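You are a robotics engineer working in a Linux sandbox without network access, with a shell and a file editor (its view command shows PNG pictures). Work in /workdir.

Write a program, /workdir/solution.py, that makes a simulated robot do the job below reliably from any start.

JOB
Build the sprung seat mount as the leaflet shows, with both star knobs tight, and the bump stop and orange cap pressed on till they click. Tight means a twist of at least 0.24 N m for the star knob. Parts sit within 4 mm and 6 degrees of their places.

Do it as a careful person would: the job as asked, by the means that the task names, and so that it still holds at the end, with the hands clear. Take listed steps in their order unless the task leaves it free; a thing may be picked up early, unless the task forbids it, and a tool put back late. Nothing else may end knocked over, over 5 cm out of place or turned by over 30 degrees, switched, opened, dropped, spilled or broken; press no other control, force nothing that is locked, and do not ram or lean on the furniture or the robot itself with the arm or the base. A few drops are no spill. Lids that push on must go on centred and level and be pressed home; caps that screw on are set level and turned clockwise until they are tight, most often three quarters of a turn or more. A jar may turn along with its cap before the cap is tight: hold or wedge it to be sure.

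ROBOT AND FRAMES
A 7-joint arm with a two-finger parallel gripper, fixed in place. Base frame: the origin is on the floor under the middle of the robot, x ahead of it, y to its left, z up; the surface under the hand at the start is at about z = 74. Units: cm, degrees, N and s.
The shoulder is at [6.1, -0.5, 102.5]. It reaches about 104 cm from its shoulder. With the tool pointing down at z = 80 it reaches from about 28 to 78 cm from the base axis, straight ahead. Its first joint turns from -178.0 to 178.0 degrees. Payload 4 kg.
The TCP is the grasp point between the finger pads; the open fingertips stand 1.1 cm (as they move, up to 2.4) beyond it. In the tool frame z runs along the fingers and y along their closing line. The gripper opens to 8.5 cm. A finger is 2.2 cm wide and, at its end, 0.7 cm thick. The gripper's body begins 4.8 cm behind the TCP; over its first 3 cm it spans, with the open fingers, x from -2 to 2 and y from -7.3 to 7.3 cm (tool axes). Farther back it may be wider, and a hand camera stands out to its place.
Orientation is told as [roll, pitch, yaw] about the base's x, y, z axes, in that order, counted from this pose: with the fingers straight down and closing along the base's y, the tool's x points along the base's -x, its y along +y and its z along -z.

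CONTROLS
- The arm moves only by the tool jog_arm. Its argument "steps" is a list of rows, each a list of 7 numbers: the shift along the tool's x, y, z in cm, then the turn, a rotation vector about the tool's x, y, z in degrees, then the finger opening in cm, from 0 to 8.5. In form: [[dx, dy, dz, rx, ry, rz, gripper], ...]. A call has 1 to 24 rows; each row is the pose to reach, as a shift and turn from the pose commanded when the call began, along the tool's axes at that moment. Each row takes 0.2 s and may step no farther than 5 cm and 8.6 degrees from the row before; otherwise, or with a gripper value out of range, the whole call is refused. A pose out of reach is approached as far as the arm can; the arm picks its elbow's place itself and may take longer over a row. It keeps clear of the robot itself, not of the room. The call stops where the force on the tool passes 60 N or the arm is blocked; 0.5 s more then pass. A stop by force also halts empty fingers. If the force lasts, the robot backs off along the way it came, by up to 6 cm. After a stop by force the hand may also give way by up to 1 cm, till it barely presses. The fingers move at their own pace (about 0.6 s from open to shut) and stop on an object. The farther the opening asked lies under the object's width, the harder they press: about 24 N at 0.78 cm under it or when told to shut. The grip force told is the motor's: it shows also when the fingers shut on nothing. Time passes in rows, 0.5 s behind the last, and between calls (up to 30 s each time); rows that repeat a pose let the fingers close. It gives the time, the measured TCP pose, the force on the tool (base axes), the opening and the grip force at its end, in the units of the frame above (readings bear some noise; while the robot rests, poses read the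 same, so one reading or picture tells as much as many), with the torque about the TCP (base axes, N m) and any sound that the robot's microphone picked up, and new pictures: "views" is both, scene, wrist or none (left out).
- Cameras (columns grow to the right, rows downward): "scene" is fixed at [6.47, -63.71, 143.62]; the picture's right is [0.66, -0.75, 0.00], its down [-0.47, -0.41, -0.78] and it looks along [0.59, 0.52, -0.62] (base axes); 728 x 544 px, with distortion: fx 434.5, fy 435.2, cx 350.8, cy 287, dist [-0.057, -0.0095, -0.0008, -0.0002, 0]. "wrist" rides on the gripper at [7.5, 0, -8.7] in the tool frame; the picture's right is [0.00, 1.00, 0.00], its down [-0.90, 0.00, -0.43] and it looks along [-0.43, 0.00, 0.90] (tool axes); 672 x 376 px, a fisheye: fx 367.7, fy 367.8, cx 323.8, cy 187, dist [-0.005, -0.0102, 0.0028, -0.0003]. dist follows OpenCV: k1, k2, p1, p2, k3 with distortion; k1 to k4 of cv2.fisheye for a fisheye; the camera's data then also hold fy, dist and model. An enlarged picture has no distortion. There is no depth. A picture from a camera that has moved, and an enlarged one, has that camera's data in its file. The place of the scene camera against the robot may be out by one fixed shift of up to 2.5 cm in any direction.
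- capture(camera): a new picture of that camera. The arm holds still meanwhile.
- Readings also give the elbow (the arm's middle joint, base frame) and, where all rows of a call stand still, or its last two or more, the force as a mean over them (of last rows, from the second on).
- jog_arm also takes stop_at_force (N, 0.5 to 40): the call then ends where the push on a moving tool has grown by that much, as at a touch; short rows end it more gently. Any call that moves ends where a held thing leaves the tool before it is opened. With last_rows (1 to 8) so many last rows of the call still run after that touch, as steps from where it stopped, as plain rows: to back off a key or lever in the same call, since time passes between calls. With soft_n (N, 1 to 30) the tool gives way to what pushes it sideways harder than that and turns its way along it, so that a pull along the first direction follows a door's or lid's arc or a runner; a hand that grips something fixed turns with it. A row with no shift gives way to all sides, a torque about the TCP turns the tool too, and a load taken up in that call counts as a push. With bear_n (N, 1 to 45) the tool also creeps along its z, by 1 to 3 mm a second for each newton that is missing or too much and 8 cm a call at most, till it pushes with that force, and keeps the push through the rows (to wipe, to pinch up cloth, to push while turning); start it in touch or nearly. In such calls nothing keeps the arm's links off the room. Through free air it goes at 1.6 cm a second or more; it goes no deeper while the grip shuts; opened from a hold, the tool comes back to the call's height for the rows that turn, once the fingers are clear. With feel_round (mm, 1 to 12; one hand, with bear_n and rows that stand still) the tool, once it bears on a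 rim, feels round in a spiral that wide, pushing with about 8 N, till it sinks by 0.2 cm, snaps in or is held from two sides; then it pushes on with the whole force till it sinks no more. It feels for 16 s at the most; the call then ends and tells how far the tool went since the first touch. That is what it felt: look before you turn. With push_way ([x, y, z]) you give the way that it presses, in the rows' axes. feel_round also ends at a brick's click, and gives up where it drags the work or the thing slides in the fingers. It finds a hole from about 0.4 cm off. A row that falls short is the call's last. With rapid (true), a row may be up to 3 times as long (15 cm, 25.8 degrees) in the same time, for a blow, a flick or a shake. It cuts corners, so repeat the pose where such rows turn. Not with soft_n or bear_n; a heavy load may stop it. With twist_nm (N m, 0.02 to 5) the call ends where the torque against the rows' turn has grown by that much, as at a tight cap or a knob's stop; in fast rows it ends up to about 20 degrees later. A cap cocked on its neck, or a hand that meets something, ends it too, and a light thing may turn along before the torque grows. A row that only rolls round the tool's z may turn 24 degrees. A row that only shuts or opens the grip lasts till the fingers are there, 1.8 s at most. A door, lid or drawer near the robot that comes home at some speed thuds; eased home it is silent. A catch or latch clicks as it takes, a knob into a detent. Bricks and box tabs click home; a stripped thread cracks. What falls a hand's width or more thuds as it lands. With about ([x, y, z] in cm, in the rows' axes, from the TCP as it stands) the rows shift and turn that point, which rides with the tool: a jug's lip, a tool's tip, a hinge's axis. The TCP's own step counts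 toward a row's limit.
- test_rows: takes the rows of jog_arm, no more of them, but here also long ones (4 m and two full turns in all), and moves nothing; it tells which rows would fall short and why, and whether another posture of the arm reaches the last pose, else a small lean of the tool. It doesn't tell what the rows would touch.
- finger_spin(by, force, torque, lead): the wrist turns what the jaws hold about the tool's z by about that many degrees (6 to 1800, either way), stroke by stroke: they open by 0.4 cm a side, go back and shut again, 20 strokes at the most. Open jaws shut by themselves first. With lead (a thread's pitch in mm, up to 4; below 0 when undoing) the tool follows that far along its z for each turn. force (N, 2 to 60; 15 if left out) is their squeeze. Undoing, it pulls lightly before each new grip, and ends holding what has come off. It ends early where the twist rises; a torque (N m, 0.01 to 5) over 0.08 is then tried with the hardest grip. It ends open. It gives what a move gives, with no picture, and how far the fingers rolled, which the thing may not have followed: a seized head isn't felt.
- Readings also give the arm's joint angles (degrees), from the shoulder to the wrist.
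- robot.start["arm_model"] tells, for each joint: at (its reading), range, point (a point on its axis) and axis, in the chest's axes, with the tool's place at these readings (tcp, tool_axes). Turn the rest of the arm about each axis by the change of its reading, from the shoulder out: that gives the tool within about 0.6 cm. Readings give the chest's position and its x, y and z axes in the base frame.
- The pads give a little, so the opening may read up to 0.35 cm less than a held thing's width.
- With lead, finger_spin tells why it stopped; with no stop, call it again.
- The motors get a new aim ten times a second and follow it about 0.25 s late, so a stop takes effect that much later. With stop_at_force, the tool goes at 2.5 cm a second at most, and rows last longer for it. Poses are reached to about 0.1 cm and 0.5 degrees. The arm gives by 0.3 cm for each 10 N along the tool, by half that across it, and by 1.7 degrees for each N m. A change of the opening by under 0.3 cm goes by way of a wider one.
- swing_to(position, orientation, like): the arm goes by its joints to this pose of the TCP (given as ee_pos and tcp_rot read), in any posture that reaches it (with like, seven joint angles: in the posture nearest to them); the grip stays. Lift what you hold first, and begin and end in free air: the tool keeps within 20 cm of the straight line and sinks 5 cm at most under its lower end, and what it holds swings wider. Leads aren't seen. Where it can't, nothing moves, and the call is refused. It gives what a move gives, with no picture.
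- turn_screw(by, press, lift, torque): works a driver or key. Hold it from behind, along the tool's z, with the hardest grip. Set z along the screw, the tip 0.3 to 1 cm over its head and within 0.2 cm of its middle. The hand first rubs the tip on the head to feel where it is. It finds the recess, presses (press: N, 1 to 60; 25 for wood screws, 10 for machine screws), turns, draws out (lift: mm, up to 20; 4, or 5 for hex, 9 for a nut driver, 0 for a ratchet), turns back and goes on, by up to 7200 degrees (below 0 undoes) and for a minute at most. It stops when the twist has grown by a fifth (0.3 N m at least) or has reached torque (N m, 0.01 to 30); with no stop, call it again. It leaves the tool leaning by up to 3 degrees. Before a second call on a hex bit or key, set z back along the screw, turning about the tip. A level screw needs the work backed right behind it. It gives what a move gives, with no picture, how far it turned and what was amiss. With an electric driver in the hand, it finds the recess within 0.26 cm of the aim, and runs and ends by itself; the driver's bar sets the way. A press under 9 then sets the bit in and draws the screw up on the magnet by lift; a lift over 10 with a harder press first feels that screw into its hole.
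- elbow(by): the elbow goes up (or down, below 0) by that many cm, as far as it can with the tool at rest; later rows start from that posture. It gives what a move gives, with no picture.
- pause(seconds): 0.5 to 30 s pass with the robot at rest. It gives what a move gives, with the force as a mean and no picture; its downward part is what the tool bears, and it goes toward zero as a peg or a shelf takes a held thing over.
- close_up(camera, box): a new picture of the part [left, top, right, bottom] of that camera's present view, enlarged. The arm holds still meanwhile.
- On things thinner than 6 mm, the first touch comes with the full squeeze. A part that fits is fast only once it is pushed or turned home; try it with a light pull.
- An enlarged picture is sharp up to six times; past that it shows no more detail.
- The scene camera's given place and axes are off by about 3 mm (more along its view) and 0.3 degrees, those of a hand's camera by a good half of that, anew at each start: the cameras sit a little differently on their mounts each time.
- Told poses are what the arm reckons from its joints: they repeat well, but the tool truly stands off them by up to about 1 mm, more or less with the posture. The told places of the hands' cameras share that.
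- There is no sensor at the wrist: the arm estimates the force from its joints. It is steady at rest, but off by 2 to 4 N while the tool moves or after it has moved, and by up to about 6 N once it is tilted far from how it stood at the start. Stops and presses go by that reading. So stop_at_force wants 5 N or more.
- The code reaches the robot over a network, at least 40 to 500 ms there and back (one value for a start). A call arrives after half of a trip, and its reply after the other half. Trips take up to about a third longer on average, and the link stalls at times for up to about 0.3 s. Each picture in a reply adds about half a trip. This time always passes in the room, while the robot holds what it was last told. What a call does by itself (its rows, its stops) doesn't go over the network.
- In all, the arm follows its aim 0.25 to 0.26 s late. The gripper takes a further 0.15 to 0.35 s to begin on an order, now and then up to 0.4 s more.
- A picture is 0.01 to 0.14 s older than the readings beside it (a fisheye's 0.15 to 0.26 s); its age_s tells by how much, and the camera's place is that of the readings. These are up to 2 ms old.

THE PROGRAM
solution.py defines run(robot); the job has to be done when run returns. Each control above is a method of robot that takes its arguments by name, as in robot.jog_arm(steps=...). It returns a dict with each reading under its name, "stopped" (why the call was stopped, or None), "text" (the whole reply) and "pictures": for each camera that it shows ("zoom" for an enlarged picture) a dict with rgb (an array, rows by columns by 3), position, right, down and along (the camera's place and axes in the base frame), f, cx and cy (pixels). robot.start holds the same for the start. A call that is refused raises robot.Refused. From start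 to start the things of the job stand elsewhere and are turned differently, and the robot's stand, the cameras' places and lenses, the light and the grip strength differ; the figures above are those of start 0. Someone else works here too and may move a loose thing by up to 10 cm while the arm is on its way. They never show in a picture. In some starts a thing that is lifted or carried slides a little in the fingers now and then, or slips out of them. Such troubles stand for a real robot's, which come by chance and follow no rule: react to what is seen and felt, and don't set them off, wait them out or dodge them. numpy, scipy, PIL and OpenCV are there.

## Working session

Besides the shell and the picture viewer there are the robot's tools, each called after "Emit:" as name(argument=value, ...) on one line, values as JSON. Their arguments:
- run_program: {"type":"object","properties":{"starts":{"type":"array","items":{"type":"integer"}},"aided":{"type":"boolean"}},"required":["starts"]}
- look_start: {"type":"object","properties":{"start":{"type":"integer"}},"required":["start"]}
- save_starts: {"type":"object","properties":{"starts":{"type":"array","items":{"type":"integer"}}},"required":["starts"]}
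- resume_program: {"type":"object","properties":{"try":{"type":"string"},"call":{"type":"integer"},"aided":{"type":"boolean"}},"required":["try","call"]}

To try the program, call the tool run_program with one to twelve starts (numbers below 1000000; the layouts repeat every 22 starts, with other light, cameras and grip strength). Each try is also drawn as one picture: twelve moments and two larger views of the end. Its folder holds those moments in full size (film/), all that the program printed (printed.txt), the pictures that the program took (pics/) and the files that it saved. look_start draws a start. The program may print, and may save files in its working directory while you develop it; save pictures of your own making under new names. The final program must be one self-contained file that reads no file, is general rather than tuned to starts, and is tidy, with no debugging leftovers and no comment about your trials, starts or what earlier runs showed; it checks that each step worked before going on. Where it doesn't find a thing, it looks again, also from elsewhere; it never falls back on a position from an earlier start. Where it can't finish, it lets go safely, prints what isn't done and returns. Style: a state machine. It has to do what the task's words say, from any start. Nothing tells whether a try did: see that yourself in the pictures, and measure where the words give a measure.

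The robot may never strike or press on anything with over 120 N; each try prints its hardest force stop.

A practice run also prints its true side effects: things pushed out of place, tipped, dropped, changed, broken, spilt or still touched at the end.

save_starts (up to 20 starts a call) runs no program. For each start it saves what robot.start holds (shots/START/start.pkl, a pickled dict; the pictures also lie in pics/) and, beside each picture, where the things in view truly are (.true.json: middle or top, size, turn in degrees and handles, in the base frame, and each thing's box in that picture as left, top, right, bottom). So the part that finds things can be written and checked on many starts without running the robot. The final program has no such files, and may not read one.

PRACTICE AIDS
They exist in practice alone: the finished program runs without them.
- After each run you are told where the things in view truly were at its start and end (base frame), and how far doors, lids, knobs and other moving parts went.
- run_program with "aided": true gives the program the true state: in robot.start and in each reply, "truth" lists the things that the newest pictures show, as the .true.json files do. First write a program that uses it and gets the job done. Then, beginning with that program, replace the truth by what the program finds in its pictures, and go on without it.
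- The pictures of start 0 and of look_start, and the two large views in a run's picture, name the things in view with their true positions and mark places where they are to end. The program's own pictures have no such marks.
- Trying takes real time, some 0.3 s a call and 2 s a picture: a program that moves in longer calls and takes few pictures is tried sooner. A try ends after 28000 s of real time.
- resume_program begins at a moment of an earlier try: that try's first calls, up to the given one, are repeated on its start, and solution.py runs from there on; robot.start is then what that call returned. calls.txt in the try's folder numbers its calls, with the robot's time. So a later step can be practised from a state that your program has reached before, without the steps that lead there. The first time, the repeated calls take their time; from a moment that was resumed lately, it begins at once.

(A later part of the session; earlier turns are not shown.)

```bash
cd /workdir && cat src/a_head.py src/b_shapes.py src/c_parts.py
```

```text
"""Builds the sprung seat mount of the leaflet with one arm and its hand camera.

Units are cm, degrees and N, in the robot's base frame unless a name says otherwise.
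"""
import copy
import itertools
import re

import cv2
import numpy as np
from scipy import ndimage
from scipy.optimize import least_squares
from scipy.spatial import ConvexHull, cKDTree
from scipy.spatial.transform import Rotation

UP = np.array([0.0, 0.0, 1.0])


# ----------------------------------------------------------------------------- geometry

def unit(v):
    v = np.asarray(v, float)
    return v / np.maximum(np.linalg.norm(v, axis=-1, keepdims=True), 1e-12)


def turn(rotvec):
    """Rotation matrix of a rotation vector in degrees."""
    return Rotation.from_rotvec(np.asarray(rotvec, float), degrees=True).as_matrix()


def turn_z(angle):
    return turn([0.0, 0.0, angle])


def rotvec(matrix):
    return Rotation.from_matrix(matrix).as_rotvec(degrees=True)


def angle_between(a, b):
    return float(np.degrees(np.arctan2(np.linalg.norm(np.cross(a, b)), np.dot(a, b))))


def align(a, b):
    """The smallest rotation that takes direction a to direction b."""
    axis = np.cross(a, b)
    if np.linalg.norm(axis) < 1e-9:
        axis = np.cross(a, [1.0, 0.0, 0.0] if abs(unit(a)[0]) < 0.9 else [0.0, 1.0, 0.0])
    return turn(unit(axis) * angle_between(a, b))


def wrap(angle, period=360.0):
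    return (angle + period / 2) % period - period / 2


def heading(v):
    return float(np.degrees(np.arctan2(v[1], v[0])))


def level(angle):
    """The horizontal unit vector with that heading."""
    return np.array([np.cos(np.radians(angle)), np.sin(np.radians(angle)), 0.0])


def flat_distance(a, b):
    return float(np.hypot(a[0] - b[0], a[1] - b[1]))


class Pose:
    """A rigid placement: position p and axes R (columns)."""

    def __init__(self, p=(0, 0, 0), R=None):
        self.p = np.array(p, float)
        self.R = np.eye(3) if R is None else np.array(R, float)

    def __matmul__(self, other):
        return Pose(self.apply(other.p), self.R @ other.R)

    def inverse(self):
        return Pose(-self.R.T @ self.p, self.R.T)

    def apply(self, points):
        return np.asarray(points, float) @ self.R.T + self.p

    def local(self, points):
        return (np.asarray(points, float) - self.p) @ self.R

    def shifted(self, by):
        return Pose(self.p + by, self.R)

    def raised(self, by):
        return self.shifted(UP * by)

    def turned(self, R, about):
        return Pose(about + R @ (self.p - about), R @ self.R)

    @property
    def axis(self):
        return self.R[:, 2]

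    @property
    def tilt(self):
        return angle_between(self.axis, UP)


# ----------------------------------------------------------------------------- shapes

class Lathe:
    """A turned solid: a profile of (radius, height) corners, bottom first, up the outside.

    lobes = (count, depth) makes it a star. With smooth, only its outline shows as an edge.
    """
    CELL = 0.01

    def __init__(self, profile, at=(0, 0, 0), lobes=(0, 0.0), smooth=False, sides=72):
        self.profile = np.array(profile, float)
        self.at, self.lobes, self.smooth = np.array(at, float), lobes, smooth
        self.radius = self.profile[:, 0].max() * (1 + lobes[1])
        self.low, self.high = self.profile[:, 1].min(), self.profile[:, 1].max()
        phi = np.arange(sides) * 2 * np.pi / sides
        r = self.profile[:, :1] * self.swell(phi)
        z = np.broadcast_to(self.profile[:, 1:], r.shape)
        self.grid = np.stack([r * np.cos(phi), r * np.sin(phi), z], -1) + self.at
        above, beside = np.roll(self.grid, -1, 0), np.roll(self.grid, -1, 1)
        across = np.roll(above, -1, 1)
        self.normals = np.cross(across - self.grid, above - beside)
        self.middles = (self.grid + above + beside + across) / 4
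        half = (self.profile - [0, self.low]) / self.CELL
        both = np.vstack([half, half[::-1] * [-1, 1]])
        self.section = np.zeros((int(half[:, 1].max()) + 5, int(half[:, 0].max()) + 5), np.uint8)
        for outline in (both[:len(half)], both[len(half):]):
            cv2.fillPoly(self.section, [np.round(outline + [0, 2]).astype(np.int32)], 1)
        self.section = cv2.erode(self.section, np.ones((5, 5), np.uint8))

    def swell(self, phi):
        return 1 + self.lobes[1] * np.cos(self.lobes[0] * phi)

    def edges(self, eye):
        """Points and tangents of the rims and outlines that face the eye."""
        front = np.einsum('ijk,ijk->ij', self.normals, eye - self.middles) > 0
        below = np.roll(front, 1, 0)
        rim = (front != below) if self.smooth else (front | below)
        rim &= self.profile[:, :1] > 0.05
        along = np.roll(self.grid, -1, 1) - np.roll(self.grid, 1, 1)
        points, tangents = [self.grid[rim]], [along[rim]]
        outward = (np.roll(self.profile, -1, 0) - self.profile)[:, 1:] > 0
        for i, j in zip(*np.nonzero((front != np.roll(front, 1, 1)) & outward)):
            a, b = self.grid[i, j], self.grid[(i + 1) % len(self.grid), j]
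            count = int(np.linalg.norm(b - a) / 0.14)
            points.append(a + np.outer((np.arange(count) + 0.5) / max(count, 1), b - a))
            tangents.append(np.tile(b - a, (count, 1)))
        return np.vstack(points), np.vstack(tangents)

    def inside(self, points):
        q = points - self.at
        r = np.hypot(q[..., 0], q[..., 1])
        if self.lobes[0]:
            r = r / self.swell(np.arctan2(q[..., 1], q[..., 0]))
        rows = np.clip(np.round((q[..., 2] - self.low) / self.CELL + 2), 0, self.section.shape[0] - 1)
        cols = np.minimum(np.round(r / self.CELL), self.section.shape[1] - 1)
        return self.section[rows.astype(int), cols.astype(int)] > 0

    def bounds(self):
        return (self.at + [-self.radius, -self.radius, self.low],
                self.at + [self.radius, self.radius, self.high])

    def skin(self, gap):
        """Points on the surface, about gap apart."""
        rings = []
        for a, b in zip(self.grid, np.roll(self.grid, -1, 0)):
            count = int(np.ceil(np.linalg.norm(b[0] - a[0]) / gap))
            rings += [a + (b - a) * k / count for k in range(count)]
        step = max(1, min(9, int(self.grid.shape[1] * gap / (2 * np.pi * self.radius))))
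        return np.vstack([ring[::step] for ring in rings])


class Slab:
    """A flat rectangular plate from height 0 up, with round holes (x, y, radius)."""

    def __init__(self, length, width, thickness, holes=()):
        self.half, self.holes = np.array([length / 2, width / 2]), holes
        self.thickness = thickness

    def edges(self, eye):
        corners = np.array([[1, -1], [1, 1], [-1, 1], [-1, -1], [1, -1]]) * self.half
        points, tangents = [], []
        for a, b in zip(corners, corners[1:]):
            count = int(np.linalg.norm(b - a) / 0.3)
            line = a + np.outer((np.arange(count) + 0.5) / count, b - a)
            for z in (0.0, self.thickness):
                points.append(np.c_[line, np.full(count, z)])
                tangents.append(np.tile(np.r_[b - a, 0], (count, 1)))
        phi = np.arange(28) * 2 * np.pi / 28
        ring = np.c_[np.cos(phi), np.sin(phi), 0 * phi]
        for x, y, r in self.holes:
            points.append(ring * r + [x, y, self.thickness if eye[2] > 0 else 0.0])
            tangents.append(np.cross(UP, ring))
        return np.vstack(points), np.vstack(tangents)

    def inside(self, points):
        return ((np.abs(points[..., :2]) < self.half - 0.02).all(-1)
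                & (np.abs(points[..., 2] - self.thickness / 2) < self.thickness / 2 - 0.02))

    def bounds(self):
        return np.r_[-self.half, 0.0], np.r_[self.half, self.thickness]

    def skin(self, gap):
        x, y = (np.linspace(-h, h, int(2 * h / gap) + 2) for h in self.half)
        return np.stack(np.meshgrid(x, y, [0.0, self.thickness]), -1).reshape(-1, 3)


def box_span(low, high, starts, directions):
    """Where along each ray it enters and leaves an upright box."""
    steps = np.where(np.abs(directions) < 1e-9, 1e-9, directions)
    a, b = (low - starts) / steps, (high - starts) / steps
    return np.maximum(np.minimum(a, b).max(-1), 0.0), np.maximum(a, b).min(-1)


class Shape:
    """A rigid thing made of lathes and slabs."""

    def __init__(self, *pieces, gap=0.5):
        self.pieces = pieces
        self.points = np.vstack([piece.skin(gap) for piece in pieces])
        self.hulls = [skin[ConvexHull(skin).vertices] for skin in (piece.skin(0.4) for piece in pieces)]
        self.height = self.points[:, 2].max()
        self.radius = np.hypot(self.points[:, 0], self.points[:, 1]).max()
        self.middle = UP * (self.height + self.points[:, 2].min()) / 2
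        self.span = np.linalg.norm(self.points - self.middle, axis=1).max()

    def outlines(self, pose):
        """The corners of each piece's convex hull, for the shape at this pose."""
        return [pose.apply(hull) for hull in self.hulls]

    def hides(self, points, eye):
        """Which points (own frame) this shape hides from the eye."""
        hidden = np.zeros(len(points), bool)
        directions = unit(eye - points)
        for piece in self.pieces:
            enter, leave = box_span(*piece.bounds(), points, directions)
            hit = np.nonzero((leave > enter + 0.02) & ~hidden)[0]
            share = np.linspace(0.12, 1, 22) ** 2
            t = enter[hit, None] + (leave - enter)[hit, None] * share
            hidden[hit] = piece.inside(points[hit, None] + t[..., None] * directions[hit, None]).any(1)
        return hidden

    def edges(self, eye):
        points, tangents = map(np.vstack, zip(*(piece.edges(eye) for piece in self.pieces)))
        seen = ~self.hides(points, eye)
        return points[seen], unit(tangents[seen])


# ----------------------------------------------------------------------------- the parts

class Kind:
    """A sort of part.

    band: (low, high, width) of the stretch to grip it by; girth: the same for its widest stretch.
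    tilts: how far its axis may stand from upright where it lies. most_lean: how far the hand
    may lean against that axis while it is mounted. reversible: it is the same either way up.
    """

    def __init__(self, name, colour, shape, band, girth=None, tilts=(0, 90), most_lean=50, reversible=False):
        self.name, self.colour, self.shape = name, colour, shape
        self.band, self.girth = band, girth or band
        self.tilts, self.most_lean, self.reversible = tilts, most_lean, reversible


def washer(radius, bore, low, high, edge):
    outside = [(radius - edge, low), (radius, low + edge), (radius, high - edge), (radius - edge, high)]
    return Shape(Lathe([(bore, low + 0.1), (bore + 0.1, low)] + (outside if edge else outside[1:3])
                       + [(bore + 0.1, high), (bore, high - 0.1)]))


def pin(radius, low, high, edge, at=(0, 0, 0)):
    return Lathe([(0, low), (radius, low), (radius, high - edge), (radius - edge, high), (0, high)],
                 at, sides=36)


def post(low, at=(0, 0, 0)):
    return Lathe([(0, low), (0.6, low), (0.6, POST_TOP - 1.35), (0.5, POST_TOP - 1.25),
                  (0.5, POST_TOP - 0.1), (0.4, POST_TOP), (0, POST_TOP)], at, sides=36)


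BASE_THICKNESS, PEG_TOP, POST_TOP, POST_X = 0.8, 1.8, 12.2, 8.0
PLATE_THICKNESS, SPINDLE_TOP = 0.6, 5.2
TRAY_SIZE, TRAY_FLOOR, RIM_HEIGHT, RIM_WIDTH = (31.2, 26.2), 0.4, 1.35, 0.45
LEAFLET_SIZE, LEAFLET_LEAN, LEAFLET_FOOT = (42.0, 30.0), 29.0, 19.0
TABLE, TABLE_THICKNESS = 74.0, 4.0

SEAT_PROFILE = [(0.675, 0.1), (0.775, 0), (2.5, 0), (2.5, 0.8), (1.435, 0.8), (1.435, 1.6),
                (1.235, 1.8), (0.775, 1.8), (0.675, 1.7)]
SEAT = Kind('spring seat', 'black', Shape(Lathe(SEAT_PROFILE)),
            (0.8, 1.6, 2.87), (0.0, 0.8, 5.0), tilts=(0, 90, 142, 180))
BUSH = Kind('guide bush', 'pale', Shape(Lathe([(r, 1.8 - z) for r, z in SEAT_PROFILE[::-1]])),
            (1.0, 1.8, 5.0), tilts=(0, 38, 90, 180))
SPRING = Kind('coil spring', 'red', Shape(Lathe(
    [(1.6, 0.3), (1.67, 0.12), (1.85, 0.05), (2.02, 0.12), (2.08, 0.3), (2.08, 6.65), (2.02, 6.83),
     (1.85, 6.9), (1.67, 6.83), (1.6, 6.65)], smooth=True)), (4.9, 6.9, 4.2), reversible=True)
BUMP = Kind('bump stop', 'black', Shape(Lathe(
    [(0, 1.0), (0.5, 1.0), (0.5, 0), (1.8, 0), (1.8, 1.8), (1.35, 2.2), (1.55, 2.8), (1.1, 3.2),
     (1.1, 3.7), (0.99, 3.91), (0.8, 4.0), (0, 4.0)])), (0.4, 1.8, 3.6), tilts=(0, 90, 105, 180), most_lean=15)
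BUFFER = Kind('rebound buffer', 'yellow', washer(1.5, 0.675, 0, 1.4, 0.1), (0.2, 1.3, 3.0), reversible=True)
KNOB = Kind('star knob', 'black', Shape(
    Lathe([(0, 1.0), (0.5, 1.0), (0.5, 0), (1.1, 0), (1.1, 1.4), (0, 1.4)]),
    Lathe([(0, 1.3), (1.7, 1.3), (1.78, 1.335), (1.815, 1.42), (1.815, 2.48), (1.78, 2.565), (1.7, 2.6),
           (0, 2.8)], lobes=(6, 0.098), smooth=True, sides=120)),
    (1.4, 2.5, 3.4), tilts=(0, 62, 90, 180), most_lean=8)
RACE = Kind('bearing race', 'pale', washer(2.4, 0.875, 0, 0.8, 0.07), (0.05, 0.75, 4.8), reversible=True)
CAGE = Kind('ball cage', 'yellow', washer(2.4, 0.875, 0.05, 0.85, 0), (0.1, 0.8, 4.75), reversible=True)
FLANGE = Kind('seat flange', 'pale', Shape(Lathe(
    [(0.875, 0.1), (0.975, 0), (4.2, 0), (4.2, 0.5), (1.6, 0.5), (1.6, 1.9), (1.5, 2.0), (0.975, 2.0),
     (0.875, 1.9)])), (0.5, 1.9, 3.2), (0.0, 0.5, 8.4), tilts=(0, 150, 180))
CAP = Kind('orange cap', 'orange',
           Shape(Lathe([(0, 1.0), (0.8, 1.0), (0.8, 0), (1.4, 0), (1.4, 1.3), (0, 1.6)])),
           (0.3, 1.3, 2.8), tilts=(0, 90, 180), most_lean=15)
PLATE = Kind('bridge plate', 'green', Shape(
    Slab(21.0, 5.2, PLATE_THICKNESS, [(POST_X, 0, 0.69), (-POST_X, 0, 0.69)]),
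    pin(0.8, PLATE_THICKNESS, SPINDLE_TOP, 0.2)), (1.6, 5.0, 1.6), tilts=(0,), most_lean=35)
ROUND_KINDS = (SEAT, BUMP, SPRING, BUSH, BUFFER, KNOB, RACE, CAGE, FLANGE, CAP)
FASTENED = (BUMP, KNOB, CAP)

BASE = Shape(Slab(25.0, 11.0, BASE_THICKNESS, [(x, y, 0.4) for x in (11, -11) for y in (4, -4)]),
             post(BASE_THICKNESS, (POST_X, 0, 0)), post(BASE_THICKNESS, (-POST_X, 0, 0)),
             pin(0.5, BASE_THICKNESS, PEG_TOP, 0.15))
TRAY = Shape(Slab(*TRAY_SIZE, 1.15), gap=2.0)


def fingertip(opening):
    """How far the fingertips stand beyond the TCP at this opening."""
    return 1.1 + 1.3 * (np.sqrt(1 - ((opening / 2 - 0.48) / 5.7) ** 2) - 0.75) / 0.25


def hand_boxes(opening):
    """Boxes (low corners, high corners) that enclose the hand, in the tool frame."""
    half, tip = opening / 2, fingertip(opening)
    finger = [((-1.1, half, tip - 1.2), (1.1, half + 0.75, tip)),
              ((-1.1, half, tip - 3.8), (1.1, half + 1.2, tip - 1.2)),
              ((-2.0, half, -6.0), (2.0, half + 3.1, tip - 3.7)),
              ((-2.0, 0.0, -10.0), (2.0, max(half + 3.1, 6.4), -4.8))]
    mirrored = [((a[0], -b[1], a[2]), (b[0], -a[1], b[2])) for a, b in finger]
    body = [((-4.4, -4.4, -36.0), (4.4, 4.4, -7.8)), ((-6.5, -2.0, -13.5), (-3.5, 2.0, -8.0)),
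            ((4.0, -1.8, -12.5), (10.5, 1.8, -7.9)), ((3.0, -4.7, -19.0), (8.5, 4.7, -14.0))]
    boxes = np.array(finger + mirrored + body)
    return boxes[:, 0], boxes[:, 1]


FINGER_BOXES = 8


def box_corners(low, high):
    pick = np.array([[i & 1, i >> 1 & 1, i >> 2] for i in range(8)], bool)
    return np.where(pick, high[..., None, :], low[..., None, :])
```

```bash
cd /workdir && cat src/d_view.py src/e_arm.py src/f_control.py
```

```text
# ----------------------------------------------------------------------------- pictures and fits

class View:
    """An enlarged picture of the hand camera, with the camera's corrected place.

    carried: the (shape, pose) of what the fingers hold, if anything, in a list.
    """

    def __init__(self, picture, tool, opening, mount, carried=()):
        self.rgb = picture['rgb']
        self.f, self.centre = picture['f'], np.array([picture['cx'], picture['cy']])
        self.size = np.array(self.rgb.shape[1::-1])
        self.told = Pose(picture['position'], np.c_[picture['right'], picture['down'], picture['along']])
        self.camera = self.told @ mount
        self.tool, self.opening, self.carried = tool, opening, carried
        self.layers = {}

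    def shrunk(self, factor):
        small = copy.copy(self)
        small.size = np.round(self.size * min(factor, 1.0)).astype(int)
        small.rgb = cv2.resize(self.rgb, tuple(small.size), interpolation=cv2.INTER_AREA)
        factor = small.size[0] / self.size[0]
        small.f, small.centre, small.layers = self.f * factor, (self.centre + 0.5) * factor - 0.5, {}
        return small

    def project(self, points):
        q = self.camera.local(points)
        return self.f * q[..., :2] / np.maximum(q[..., 2:], 0.05) + self.centre

    def on_level(self, pixels, z):
        """Where the rays through these pixels meet the level z."""
        q = (np.asarray(pixels, float) - self.centre) / self.f
        rays = np.concatenate([q, np.ones_like(q[..., :1])], -1) @ self.camera.R.T
        return self.camera.p + rays * (z - self.camera.p[2]) / np.minimum(rays[..., 2:], -0.05)

    def scale(self, point):
        """Pixels for each cm at that point."""
        return self.f / max(self.camera.local(point)[2], 1.0)

    def frames(self, pixels, margin=3):
        return ((pixels > margin) & (pixels < self.size - 1 - margin)).all(-1)

    def hidden_by_hand(self, points):
        low, high = (b[:FINGER_BOXES, None] for b in hand_boxes(self.opening))
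        starts = self.tool.local(points)
        enter, leave = box_span(low, high, starts, self.tool.local(self.camera.p) - starts)
        return (np.minimum(leave, 1.0) > enter + 0.01).any(0)

    def silhouette(self, clouds, grow=0):
        """Mask of the convex outlines of these point clouds."""
        mask = np.zeros(self.rgb.shape[:2], np.uint8)
        for cloud in clouds:
            cloud = cloud[self.camera.local(cloud)[:, 2] > 0.5]
            if len(cloud) > 2:
                pixels = np.round(np.clip(self.project(cloud), -8000, 8000)).astype(np.int32)
                cv2.fillConvexPoly(mask, cv2.convexHull(pixels), 1)
        return grown(mask, grow)

    def hand_mask(self):
        corners = box_corners(*hand_boxes(self.opening))[:FINGER_BOXES]
        load = [outline for shape, pose in self.carried for outline in shape.outlines(pose)]
        return self.silhouette([*self.tool.apply(corners), *load], 0.02 * self.f)

    def layer(self, colour, blur):
        """The picture as edges are sought in it, and the strength of its grain."""
        colour = colour if colour in ('red', 'green outline', 'blue outline') else None
        if (colour, blur) not in self.layers:
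            image = np.sqrt(255 * (self.rgb.astype(np.float32) + 4))
            if colour:
                red, green, blue = np.moveaxis(np.log(cv2.GaussianBlur(image, (0, 0), 0.8)), -1, 0)
                tint = {'red': red - green - 0.25, 'green outline': green - np.maximum(red, blue),
                        'blue outline': blue - red}[colour]
                image = np.repeat(np.clip(tint * 400, 0, 60)[..., None], 3, -1)
            image = cv2.GaussianBlur(image, (0, 0), blur)
            slope = np.linalg.norm(image[::4, 1:] - image[::4, :-1], axis=-1)
            self.layers[colour, blur] = image, max(float(np.median(slope)), 0.35 / blur)
        return self.layers[colour, blur]


def grown(mask, by):
    size = 2 * int(round(by)) + 1
    return cv2.dilate(mask.astype(np.uint8), cv2.getStructuringElement(cv2.MORPH_ELLIPSE, (size, size))) > 0


def eroded(mask, by):
    return ~grown(~mask, by)


def sample(image, pixels):
    pixels = pixels.astype(np.float32)
    return cv2.remap(image, pixels[..., 0], pixels[..., 1], cv2.INTER_LINEAR, borderMode=cv2.BORDER_REPLICATE)


class Fit:
    """Fits a shape's edges to one picture.

    spread: how far the pose may be from the guess, as shifts (cm) along and turns (degrees)
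    about axes. search: how far (cm) to look for it across the picture. others: (shape, pose)
    pairs that may hide it. Gives pose, support (the share of its edges that the picture
    shows), agreement (the same, or for its outline alone if that is more), framed (the share
    of it in the picture), seen (the same, less what the others hide) and evidence (edge length
    shown less length missed).
    """

    def __init__(self, view, shape, guess, spread, search=0.0, axes=None, others=(), colour=None):
        self.view, self.shape, self.colour = view, shape, colour
        self.others = [*others, *(pair for pair in view.carried if pair[0] is not shape)]
        self.pose, self.guess = guess, guess
        self.support = self.agreement = self.framed = self.seen = self.evidence = 0.0
        self.information = np.zeros((6, 6))
        self.spread = np.r_[spread[:3], np.radians(spread[3:])]
        self.prior = np.kron(np.eye(2), np.eye(3) if axes is None else axes.T) / self.spread[:, None]
        self.scale = view.scale(guess.apply(shape.middle))
        if not self.trace():
            return
        if search:
            self.sweep(search)
        reach = 1.5 if colour in ('green outline', 'blue outline') else 0.3
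        window = max(0.9 * min(self.spread[:3].max(), reach) * self.scale, 4.0)
        for step in range(14):
            if step % 3 == 0 and not self.trace():
                return
            self.improve(max(window * 0.75 ** max(step - 2, 0), 2.5))
        if self.trace():
            self.judge()

    def trace(self):
        """Picks the edge points that should show; False if there are too few."""
        view, eye = self.view, self.view.camera.p
        points, tangents = self.shape.edges(self.pose.local(eye))
        placed = self.pose.apply(points)
        keep = view.frames(view.project(placed)) & ~view.hidden_by_hand(placed)
        self.framed = float(keep.mean()) if len(keep) else 0.0
        for shape, pose in self.others:
            keep &= ~shape.hides(pose.local(placed), pose.local(eye))
        self.points, self.tangents = points[keep], tangents[keep]
        self.seen = float(keep.mean()) if len(keep) else 0.0
        return keep.sum() >= 12

    def projected(self):
        placed = self.pose.apply(self.points)
        pixels = self.view.project(placed)
        along = unit(self.view.project(placed + 0.01 * self.tangents @ self.pose.R.T) - pixels)
        return placed, pixels, along, along[:, ::-1] * [-1, 1]

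    def sweep(self, search):
        """Tries shifts on a grid, across the line of sight or along the table."""
        cell = max(1, int(round(search * self.scale / 9)))
        image, grain = self.view.layer(self.colour, max(1.0, 0.6 * cell))
        _, pixels, _, normals = self.projected()
        every = max(1, len(pixels) // 250)
        pixels, normals = pixels[::every], normals[::every]
        steps = np.arange(-9, 10) * cell
        shifts = np.stack(np.meshgrid(steps, steps), -1).reshape(-1, 2)
        shifts = shifts[np.linalg.norm(shifts, axis=1) <= search * self.scale + cell / 2]
        at = pixels + shifts[:, None]
        slope = np.linalg.norm(sample(image, at + normals * 0.5) - sample(image, at - normals * 0.5), axis=-1)
        best = shifts[np.argmax((slope / (slope + 6 * grain)).mean(1))]
        middle = self.view.camera.local(self.pose.apply(self.shape.middle))
        rate = self.scale * np.c_[np.eye(2), -middle[:2] / middle[2]] @ self.view.camera.R.T
        loose = np.linalg.inv(self.prior[:3, :3].T @ self.prior[:3, :3])
        self.pose = self.pose.shifted(loose @ rate.T @ np.linalg.solve(rate @ loose @ rate.T, best))

    def match(self, window):
        """For each edge point: its offset to the picture's nearest strong edge, and the weight."""
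        blur = 1.0 if window < 8 else 2.0
        image, grain = self.view.layer(self.colour, blur)
        placed, pixels, along, normals = self.projected()
        offsets = np.arange(-np.ceil(window / blur) * 2 - 2, np.ceil(window / blur) * 2 + 3) * blur / 2
        line = pixels[:, None] + normals[:, None] * offsets[:, None]
        strip = sum(sample(image, line + k * along[:, None]) for k in (-1.5, 0, 1.5)) / 3
        slope = np.linalg.norm(strip[:, 2:] - strip[:, :-2], axis=-1) / (blur * grain)
        middle, offsets = slope[:, 1:-1], offsets[2:-2]
        peaks = (middle >= slope[:, 2:]) & (middle > slope[:, :-2]) & (middle > 2.0)
        merit = peaks * middle / (middle + 6) * np.exp(-0.5 * (offsets / (0.7 * window)) ** 2)
        rows, best = np.arange(len(pixels)), merit.argmax(1)
        before, top, after = (slope[rows, best + k] for k in range(3))
        found = offsets[best] + blur / 4 * (before - after) / np.minimum(before - 2 * top + after, -1e-6)
        weight = (merit.max(1) > 0) * np.clip((top - 1.5) / 4, 0, 1)
        return placed, normals, np.where(weight > 0, found, 0.0), weight

    def improve(self, window):
        placed, normals, offset, weight = self.match(window)
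        camera, pivot = self.view.camera, self.pose.apply(self.shape.middle)
        q = camera.local(placed)
        slopes = np.c_[normals, -(normals * q[:, :2]).sum(1) / q[:, 2]] * (self.view.f / q[:, 2:])
        slopes = slopes @ camera.R.T
        jacobian = np.c_[slopes, np.cross(placed - pivot, slopes)]
        away = np.r_[pivot - self.guess.apply(self.shape.middle),
                     np.radians(rotvec(self.pose.R @ self.guess.R.T))]
        stiffness = self.prior.T @ self.prior
        noise = 0.8 * window
        step = np.zeros(6)
        for _ in range(4):
            share = weight / (1 + ((offset - jacobian @ step) / (0.3 * window)) ** 2) / noise ** 2
            self.information = jacobian.T @ (jacobian * share[:, None])
            step = np.linalg.solve(self.information + stiffness,
                                   jacobian.T @ (share * offset) - stiffness @ away)
        self.pose = self.pose.turned(turn(np.degrees(step[3:])), pivot).shifted(step[:3])

    def judge(self):
        slack = max(1.0, (0.1 if self.colour == 'red' else 0.025) * self.scale)
        _, _, offset, weight = self.match(max(2.5, slack))
        self.shown = (np.abs(offset) < slack) * np.minimum(2 * weight, 1)
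        pixels = self.projected()[1]
        hull = cv2.convexHull(self.view.project(np.vstack(self.shape.outlines(self.pose))).astype(np.float32))
        outline = np.array([cv2.pointPolygonTest(hull, (x, y), True) < 1.5 for x, y in pixels.tolist()])
        self.support = float(self.shown.mean())
        self.agreement = max(self.support, 0.9 * self.shown[outline].sum() / max(outline.sum(), 30))
        cells = np.round(pixels / max(3.0, 0.2 * self.scale)).astype(int)
        _, index = np.unique(cells, axis=0, return_inverse=True)
        shown = np.zeros(index.max() + 1)
        np.maximum.at(shown, index.ravel(), self.shown)
        self.evidence = float((shown - 0.5 * (1 - shown)).sum())


# ----------------------------------------------------------------------------- arm

SHOULDER = np.array([6.0, 0.0, 102.5])
UPPER_ARM, FOREARM, HAND_LENGTH = 42.1, 31.45, 30.95
TOOL_DOWN = np.diag([-1.0, 1.0, -1.0])
FULL_OPENING = 8.5


def azimuth(p):
    return heading(p - SHOULDER)


def reach_of(p):
    return flat_distance(p, SHOULDER)


def around(bearing, reach, z):
    return np.r_[SHOULDER[:2], z] + reach * level(bearing)


def tool_axes(bearing, lean, twist):
    """Tool axes from a lean (about the radial and the tangential axis) and a twist.

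    With no twist the camera stands on the side away from the robot.
    """
    return turn_z(bearing) @ turn([lean[0], lean[1], 0.0]) @ turn_z(twist + 180) @ TOOL_DOWN


def tool_coordinates(pose):
    """Azimuth, reach, height, the two leans and the twist of a tool pose."""
    bearing = azimuth(pose.p)
    R = turn_z(-bearing) @ pose.R
    lean = align(-UP, R[:, 2])
    twist = wrap(heading((lean.T @ R @ TOOL_DOWN)[:, 0]) - 180)
    return np.r_[bearing, reach_of(pose.p), pose.p[2], rotvec(lean)[:2], twist]


def tool_pose(c):
    return Pose(around(*c[:3]), tool_axes(c[0], c[3:5], c[5]))


def joints_for(pose):
    """Joint angles with the elbow up, or None where the wrist is out of reach."""
    wrist = pose.p - HAND_LENGTH * pose.axis - SHOULDER
    far = np.linalg.norm(wrist)
    bend = (far ** 2 - UPPER_ARM ** 2 - FOREARM ** 2) / (2 * UPPER_ARM * FOREARM)
    if abs(bend) > 1:
        return None
    q4 = np.arccos(bend)
    q2 = np.arccos(wrist[2] / far) - np.arctan2(FOREARM * np.sin(q4), UPPER_ARM + FOREARM * bend)
    q1, q2, q4 = heading(wrist), np.degrees(q2), np.degrees(q4)
    M = (turn_z(q1) @ turn([0.0, q2 + q4, 0.0])).T @ pose.R @ turn_z(180)
    q5 = wrap(heading(M[:, 2]), 180)
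    M = turn_z(-q5) @ M
    q6 = np.degrees(np.arctan2(M[0, 2], M[2, 2]))
    return np.array([q1, q2, 0.0, q4, -q5, q6, -np.degrees(np.arctan2(M[1, 0], M[1, 1]))])


def strain(pose):
    """Zero for an easy pose; over 1 it counts as out of reach."""
    q = joints_for(pose)
    if q is None:
        return 1.5 + np.linalg.norm(pose.p - HAND_LENGTH * pose.axis - SHOULDER) / 100
    return max(0.0, (42 - q[3]) / 22, (q[3] - 134) / 8, (8 - q[1]) / 12, (abs(q[5]) - 100) / 12,
               (abs(q[6]) - 125) / 32, (abs(q[4]) - 60) / 25, (abs(q[4]) - abs(q[5]) - 10) / 25)


def eased(c):
    """The same tool coordinates, leaned inward or outward just enough to be easy to reach."""
    best = None
    for extra in sorted(range(-45, 31, 3), key=abs):
        trial = c + [0, 0, 0, 0, extra, 0]
        value = strain(tool_pose(trial * [1, 1, 1, 1, 1, 0]))
        if best is None or value < best[0]:
            best = value, trial
        if value < 0.35:
            break
    return best[1]


CAMERA_IN_TOOL = Pose([7.5, 0.0, -8.7], np.c_[[0, 1, 0], [-0.9026, 0, -0.4305], [-0.4305, 0, 0.9026]])
FISHEYE_F, FISHEYE_CENTRE, FISHEYE_SIZE = 367.7, np.array([323.8, 187.0]), np.array([672, 376])
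WIDE = (74, 0, 574, 376)
STIFFNESS = 28.0


def between(a, b, share):
    return Pose(a.p + (b.p - a.p) * share, turn(rotvec(b.R @ a.R.T) * share) @ a.R)


def apart(a, b):
    return np.linalg.norm(b.p - a.p) > 0.02 or np.linalg.norm(rotvec(b.R @ a.R.T)) > 0.1


def straight(a, b, step=4.6):
    """Poses on the straight way from a to b, no farther apart than one row may go."""
    count = int(np.ceil(max(np.linalg.norm(b.p - a.p) / step, np.linalg.norm(rotvec(b.R @ a.R.T)) / 8, 1)))
    return [between(a, b, (k + 1) / count) for k in range(count)]


class Lost(Exception):
    """The part has left the fingers."""


class Blocked(Exception):
    """A move through what should be free air was stopped."""


class Arm:
    """The robot's controls in terms of poses.

    pose is measured and aim is commanded. load is the Thing in the fingers, in the tool frame.
    mount corrects the hand camera's told place.
    """

    def __init__(self, robot):
        self.robot = robot
        self.mount, self.load, self.sounds, self.idle_force = Pose(), None, '', 0.0
        self.read(robot.start)
        self.aim, self.grip = self.pose, min(self.opening, FULL_OPENING)

    def read(self, reply):
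        self.reply = reply
        axes = Rotation.from_euler('xyz', reply['tcp_rot'], degrees=True).as_matrix() @ TOOL_DOWN
        self.pose = Pose(reply['ee_pos'], axes)
        self.joints = np.array(reply['joint angles'])
        self.opening, self.squeeze = reply['opening'], reply['grasp_force']
        self.force = np.array(reply.get('mean force', reply['contact_force']))
        self.stopped = reply['stopped']
        self.sounds += str(reply.get('heard', ''))

    def call(self, control, **arguments):
        """Runs a control that decides by itself where the tool ends."""
        self.read(getattr(self.robot, control)(**arguments))
        self.aim = self.pose

    @property
    def part(self):
        """The pose of the load."""
        return self.pose @ self.load.pose

    @property
    def push(self):
        return self.force[2] - self.idle_force

    @property
    def clicked(self):
        return 'snap' in self.sounds or 'click' in self.sounds

    # ---- moving

    def follow(self, poses, free=False, **options):
        """Runs through the poses; False if the call was stopped. free: nothing is to be touched."""
        for first in range(0, len(poses), 24):
            start, stretch = self.aim, poses[first:first + 24]
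            rows = [[*start.local(q.p), *rotvec(start.R.T @ q.R), self.grip] for q in stretch]
            self.read(self.robot.jog_arm(steps=np.array(rows).tolist(), **options))
            self.track(start, stretch[-1], free, 'bear_n' in options)
            self.check_load()
            if self.stopped and free:
                raise Blocked(self.stopped)
            if self.stopped:
                return False
        return True

    def track(self, start, end, free, bearing):
        """Works out the pose that the robot now holds as its aim."""
        self.aim, way = end, end.p - start.p
        if self.stopped or bearing:
            along = end.axis if bearing else unit(way)
            self.aim = end.shifted(along * (along @ (self.pose.p - end.p)))
        astray = np.linalg.norm(self.pose.p - self.aim.p) > (0.5 if free else 2.5)
        if astray or angle_between(self.pose.R[:, 0], self.aim.R[:, 0]) > 4 or (free and self.stopped):
            self.aim = self.pose
        elif free:
            self.aim = between(self.aim, self.pose, min(1.0, 0.3 + np.linalg.norm(way) / 40))

    def check_load(self):
        if self.load is not None and (self.squeeze < 4 or self.opening < self.grip + 0.12):
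            self.read(self.robot.pause(seconds=0.6))
            if self.squeeze < 4 or self.opening < self.grip + 0.12:
                self.load, self.aim = None, self.pose
                raise Lost()

    def line(self, goal, hold=0, step=4.6, **options):
        return self.follow(straight(self.aim, goal, step) + [goal] * hold, **options)

    def feel_to(self, goal, step=4.6, force=10, hold=0):
        """Goes there slowly; False if it touched something on the way."""
        return self.line(goal, hold, step, stop_at_force=force)

    def true_up(self, goal):
        """Makes up for it if the tool has ended beside the goal, and takes the force as zero."""
        error = goal.p - self.pose.p
        if 0.11 < np.linalg.norm(error[:2]) < 0.6:
            self.follow([self.aim.shifted(0.8 * error)] * 2)
        self.idle_force = self.force[2]

    def ease_off(self):
        """Takes the push off the tool."""
        for _ in range(3):
            if self.push > 3.5:
                self.line(self.aim.raised((self.push - 1.0) / STIFFNESS), hold=2)
        self.aim = self.aim.raised(self.pose.p[2] - self.aim.p[2])

    def press(self, force):
        """Pushes down bit by bit, till something clicks or up to this force."""
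        for _ in range(16):
            if not self.clicked and self.push < force:
                self.line(self.aim.raised(-0.2), hold=2)

    def feel_round(self, force):
        """Lets the load find its pin, and pushes it on with this force."""
        self.follow([self.aim] * 2, bear_n=force, feel_round=5, push_way=(-UP @ self.aim.R).tolist())
        self.aim = self.pose
        self.ease_off()

        self.grip = float(np.clip(opening, 0.0, FULL_OPENING))
        self.follow([self.aim])

    def let_go(self, opening):
        self.load = None
        self.set_grip(opening)

    def arcs(self, stops):
        """Poses on a way by these stops, round the first joint, that does not wind the wrist up."""
        marks = [tool_coordinates(stop) for stop in stops]
        marks[0][5] = self.joints[6] + wrap(marks[0][5] - self.joints[6])
        way = []
        for a, b in zip(marks, marks[1:]):
            count = len(straight(tool_pose(a), tool_pose(b)))
            while True:
                poses = [tool_pose(a + (b - a) * k / count) for k in range(count + 1)]
                if all(len(straight(p, q)) == 1 for p, q in zip(poses, poses[1:])):
                    break
                count += 1 + count // 12
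            way += poses[1:]
        return way

    def swing(self, goal):
        """Goes there by the joints, into the posture with the elbow up."""
        orientation = Rotation.from_matrix(goal.R @ TOOL_DOWN).as_euler('xyz', degrees=True)
        self.call('swing_to', position=goal.p.tolist(), orientation=orientation.tolist(),
                  like=joints_for(goal).tolist())
        self.check_load()

    # ---- looking

    def picture(self, box=WIDE):
        reply = self.robot.close_up(camera='wrist', box=[int(round(edge)) for edge in box])
        carried = [] if self.load is None else [(self.load.shape, self.part)]
        return View(reply['pictures']['zoom'], self.pose, self.opening, self.mount, carried)

    def look_at(self, points, margin=1.0):
        """An enlarged picture that takes in these points, with a margin in cm."""
        q = (self.pose @ CAMERA_IN_TOOL).local(points)
        off_axis = np.arctan2(np.hypot(q[:, 0], q[:, 1]), q[:, 2])
        pixels = np.clip(FISHEYE_CENTRE + FISHEYE_F * off_axis[:, None] * unit(q[:, :2]), 0, FISHEYE_SIZE)
        spare = FISHEYE_F * margin / np.linalg.norm(q, axis=1).mean()
        low, high = pixels.min(0), pixels.max(0)
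        middle = np.clip((low + high) / 2, 40, FISHEYE_SIZE - 40)
        half = np.clip((high - low).max() / 2 + spare, 56, 280)
        half = np.minimum(half, np.minimum(middle, FISHEYE_SIZE - middle))
        return self.picture([*(middle - half), *(middle + half)])
```

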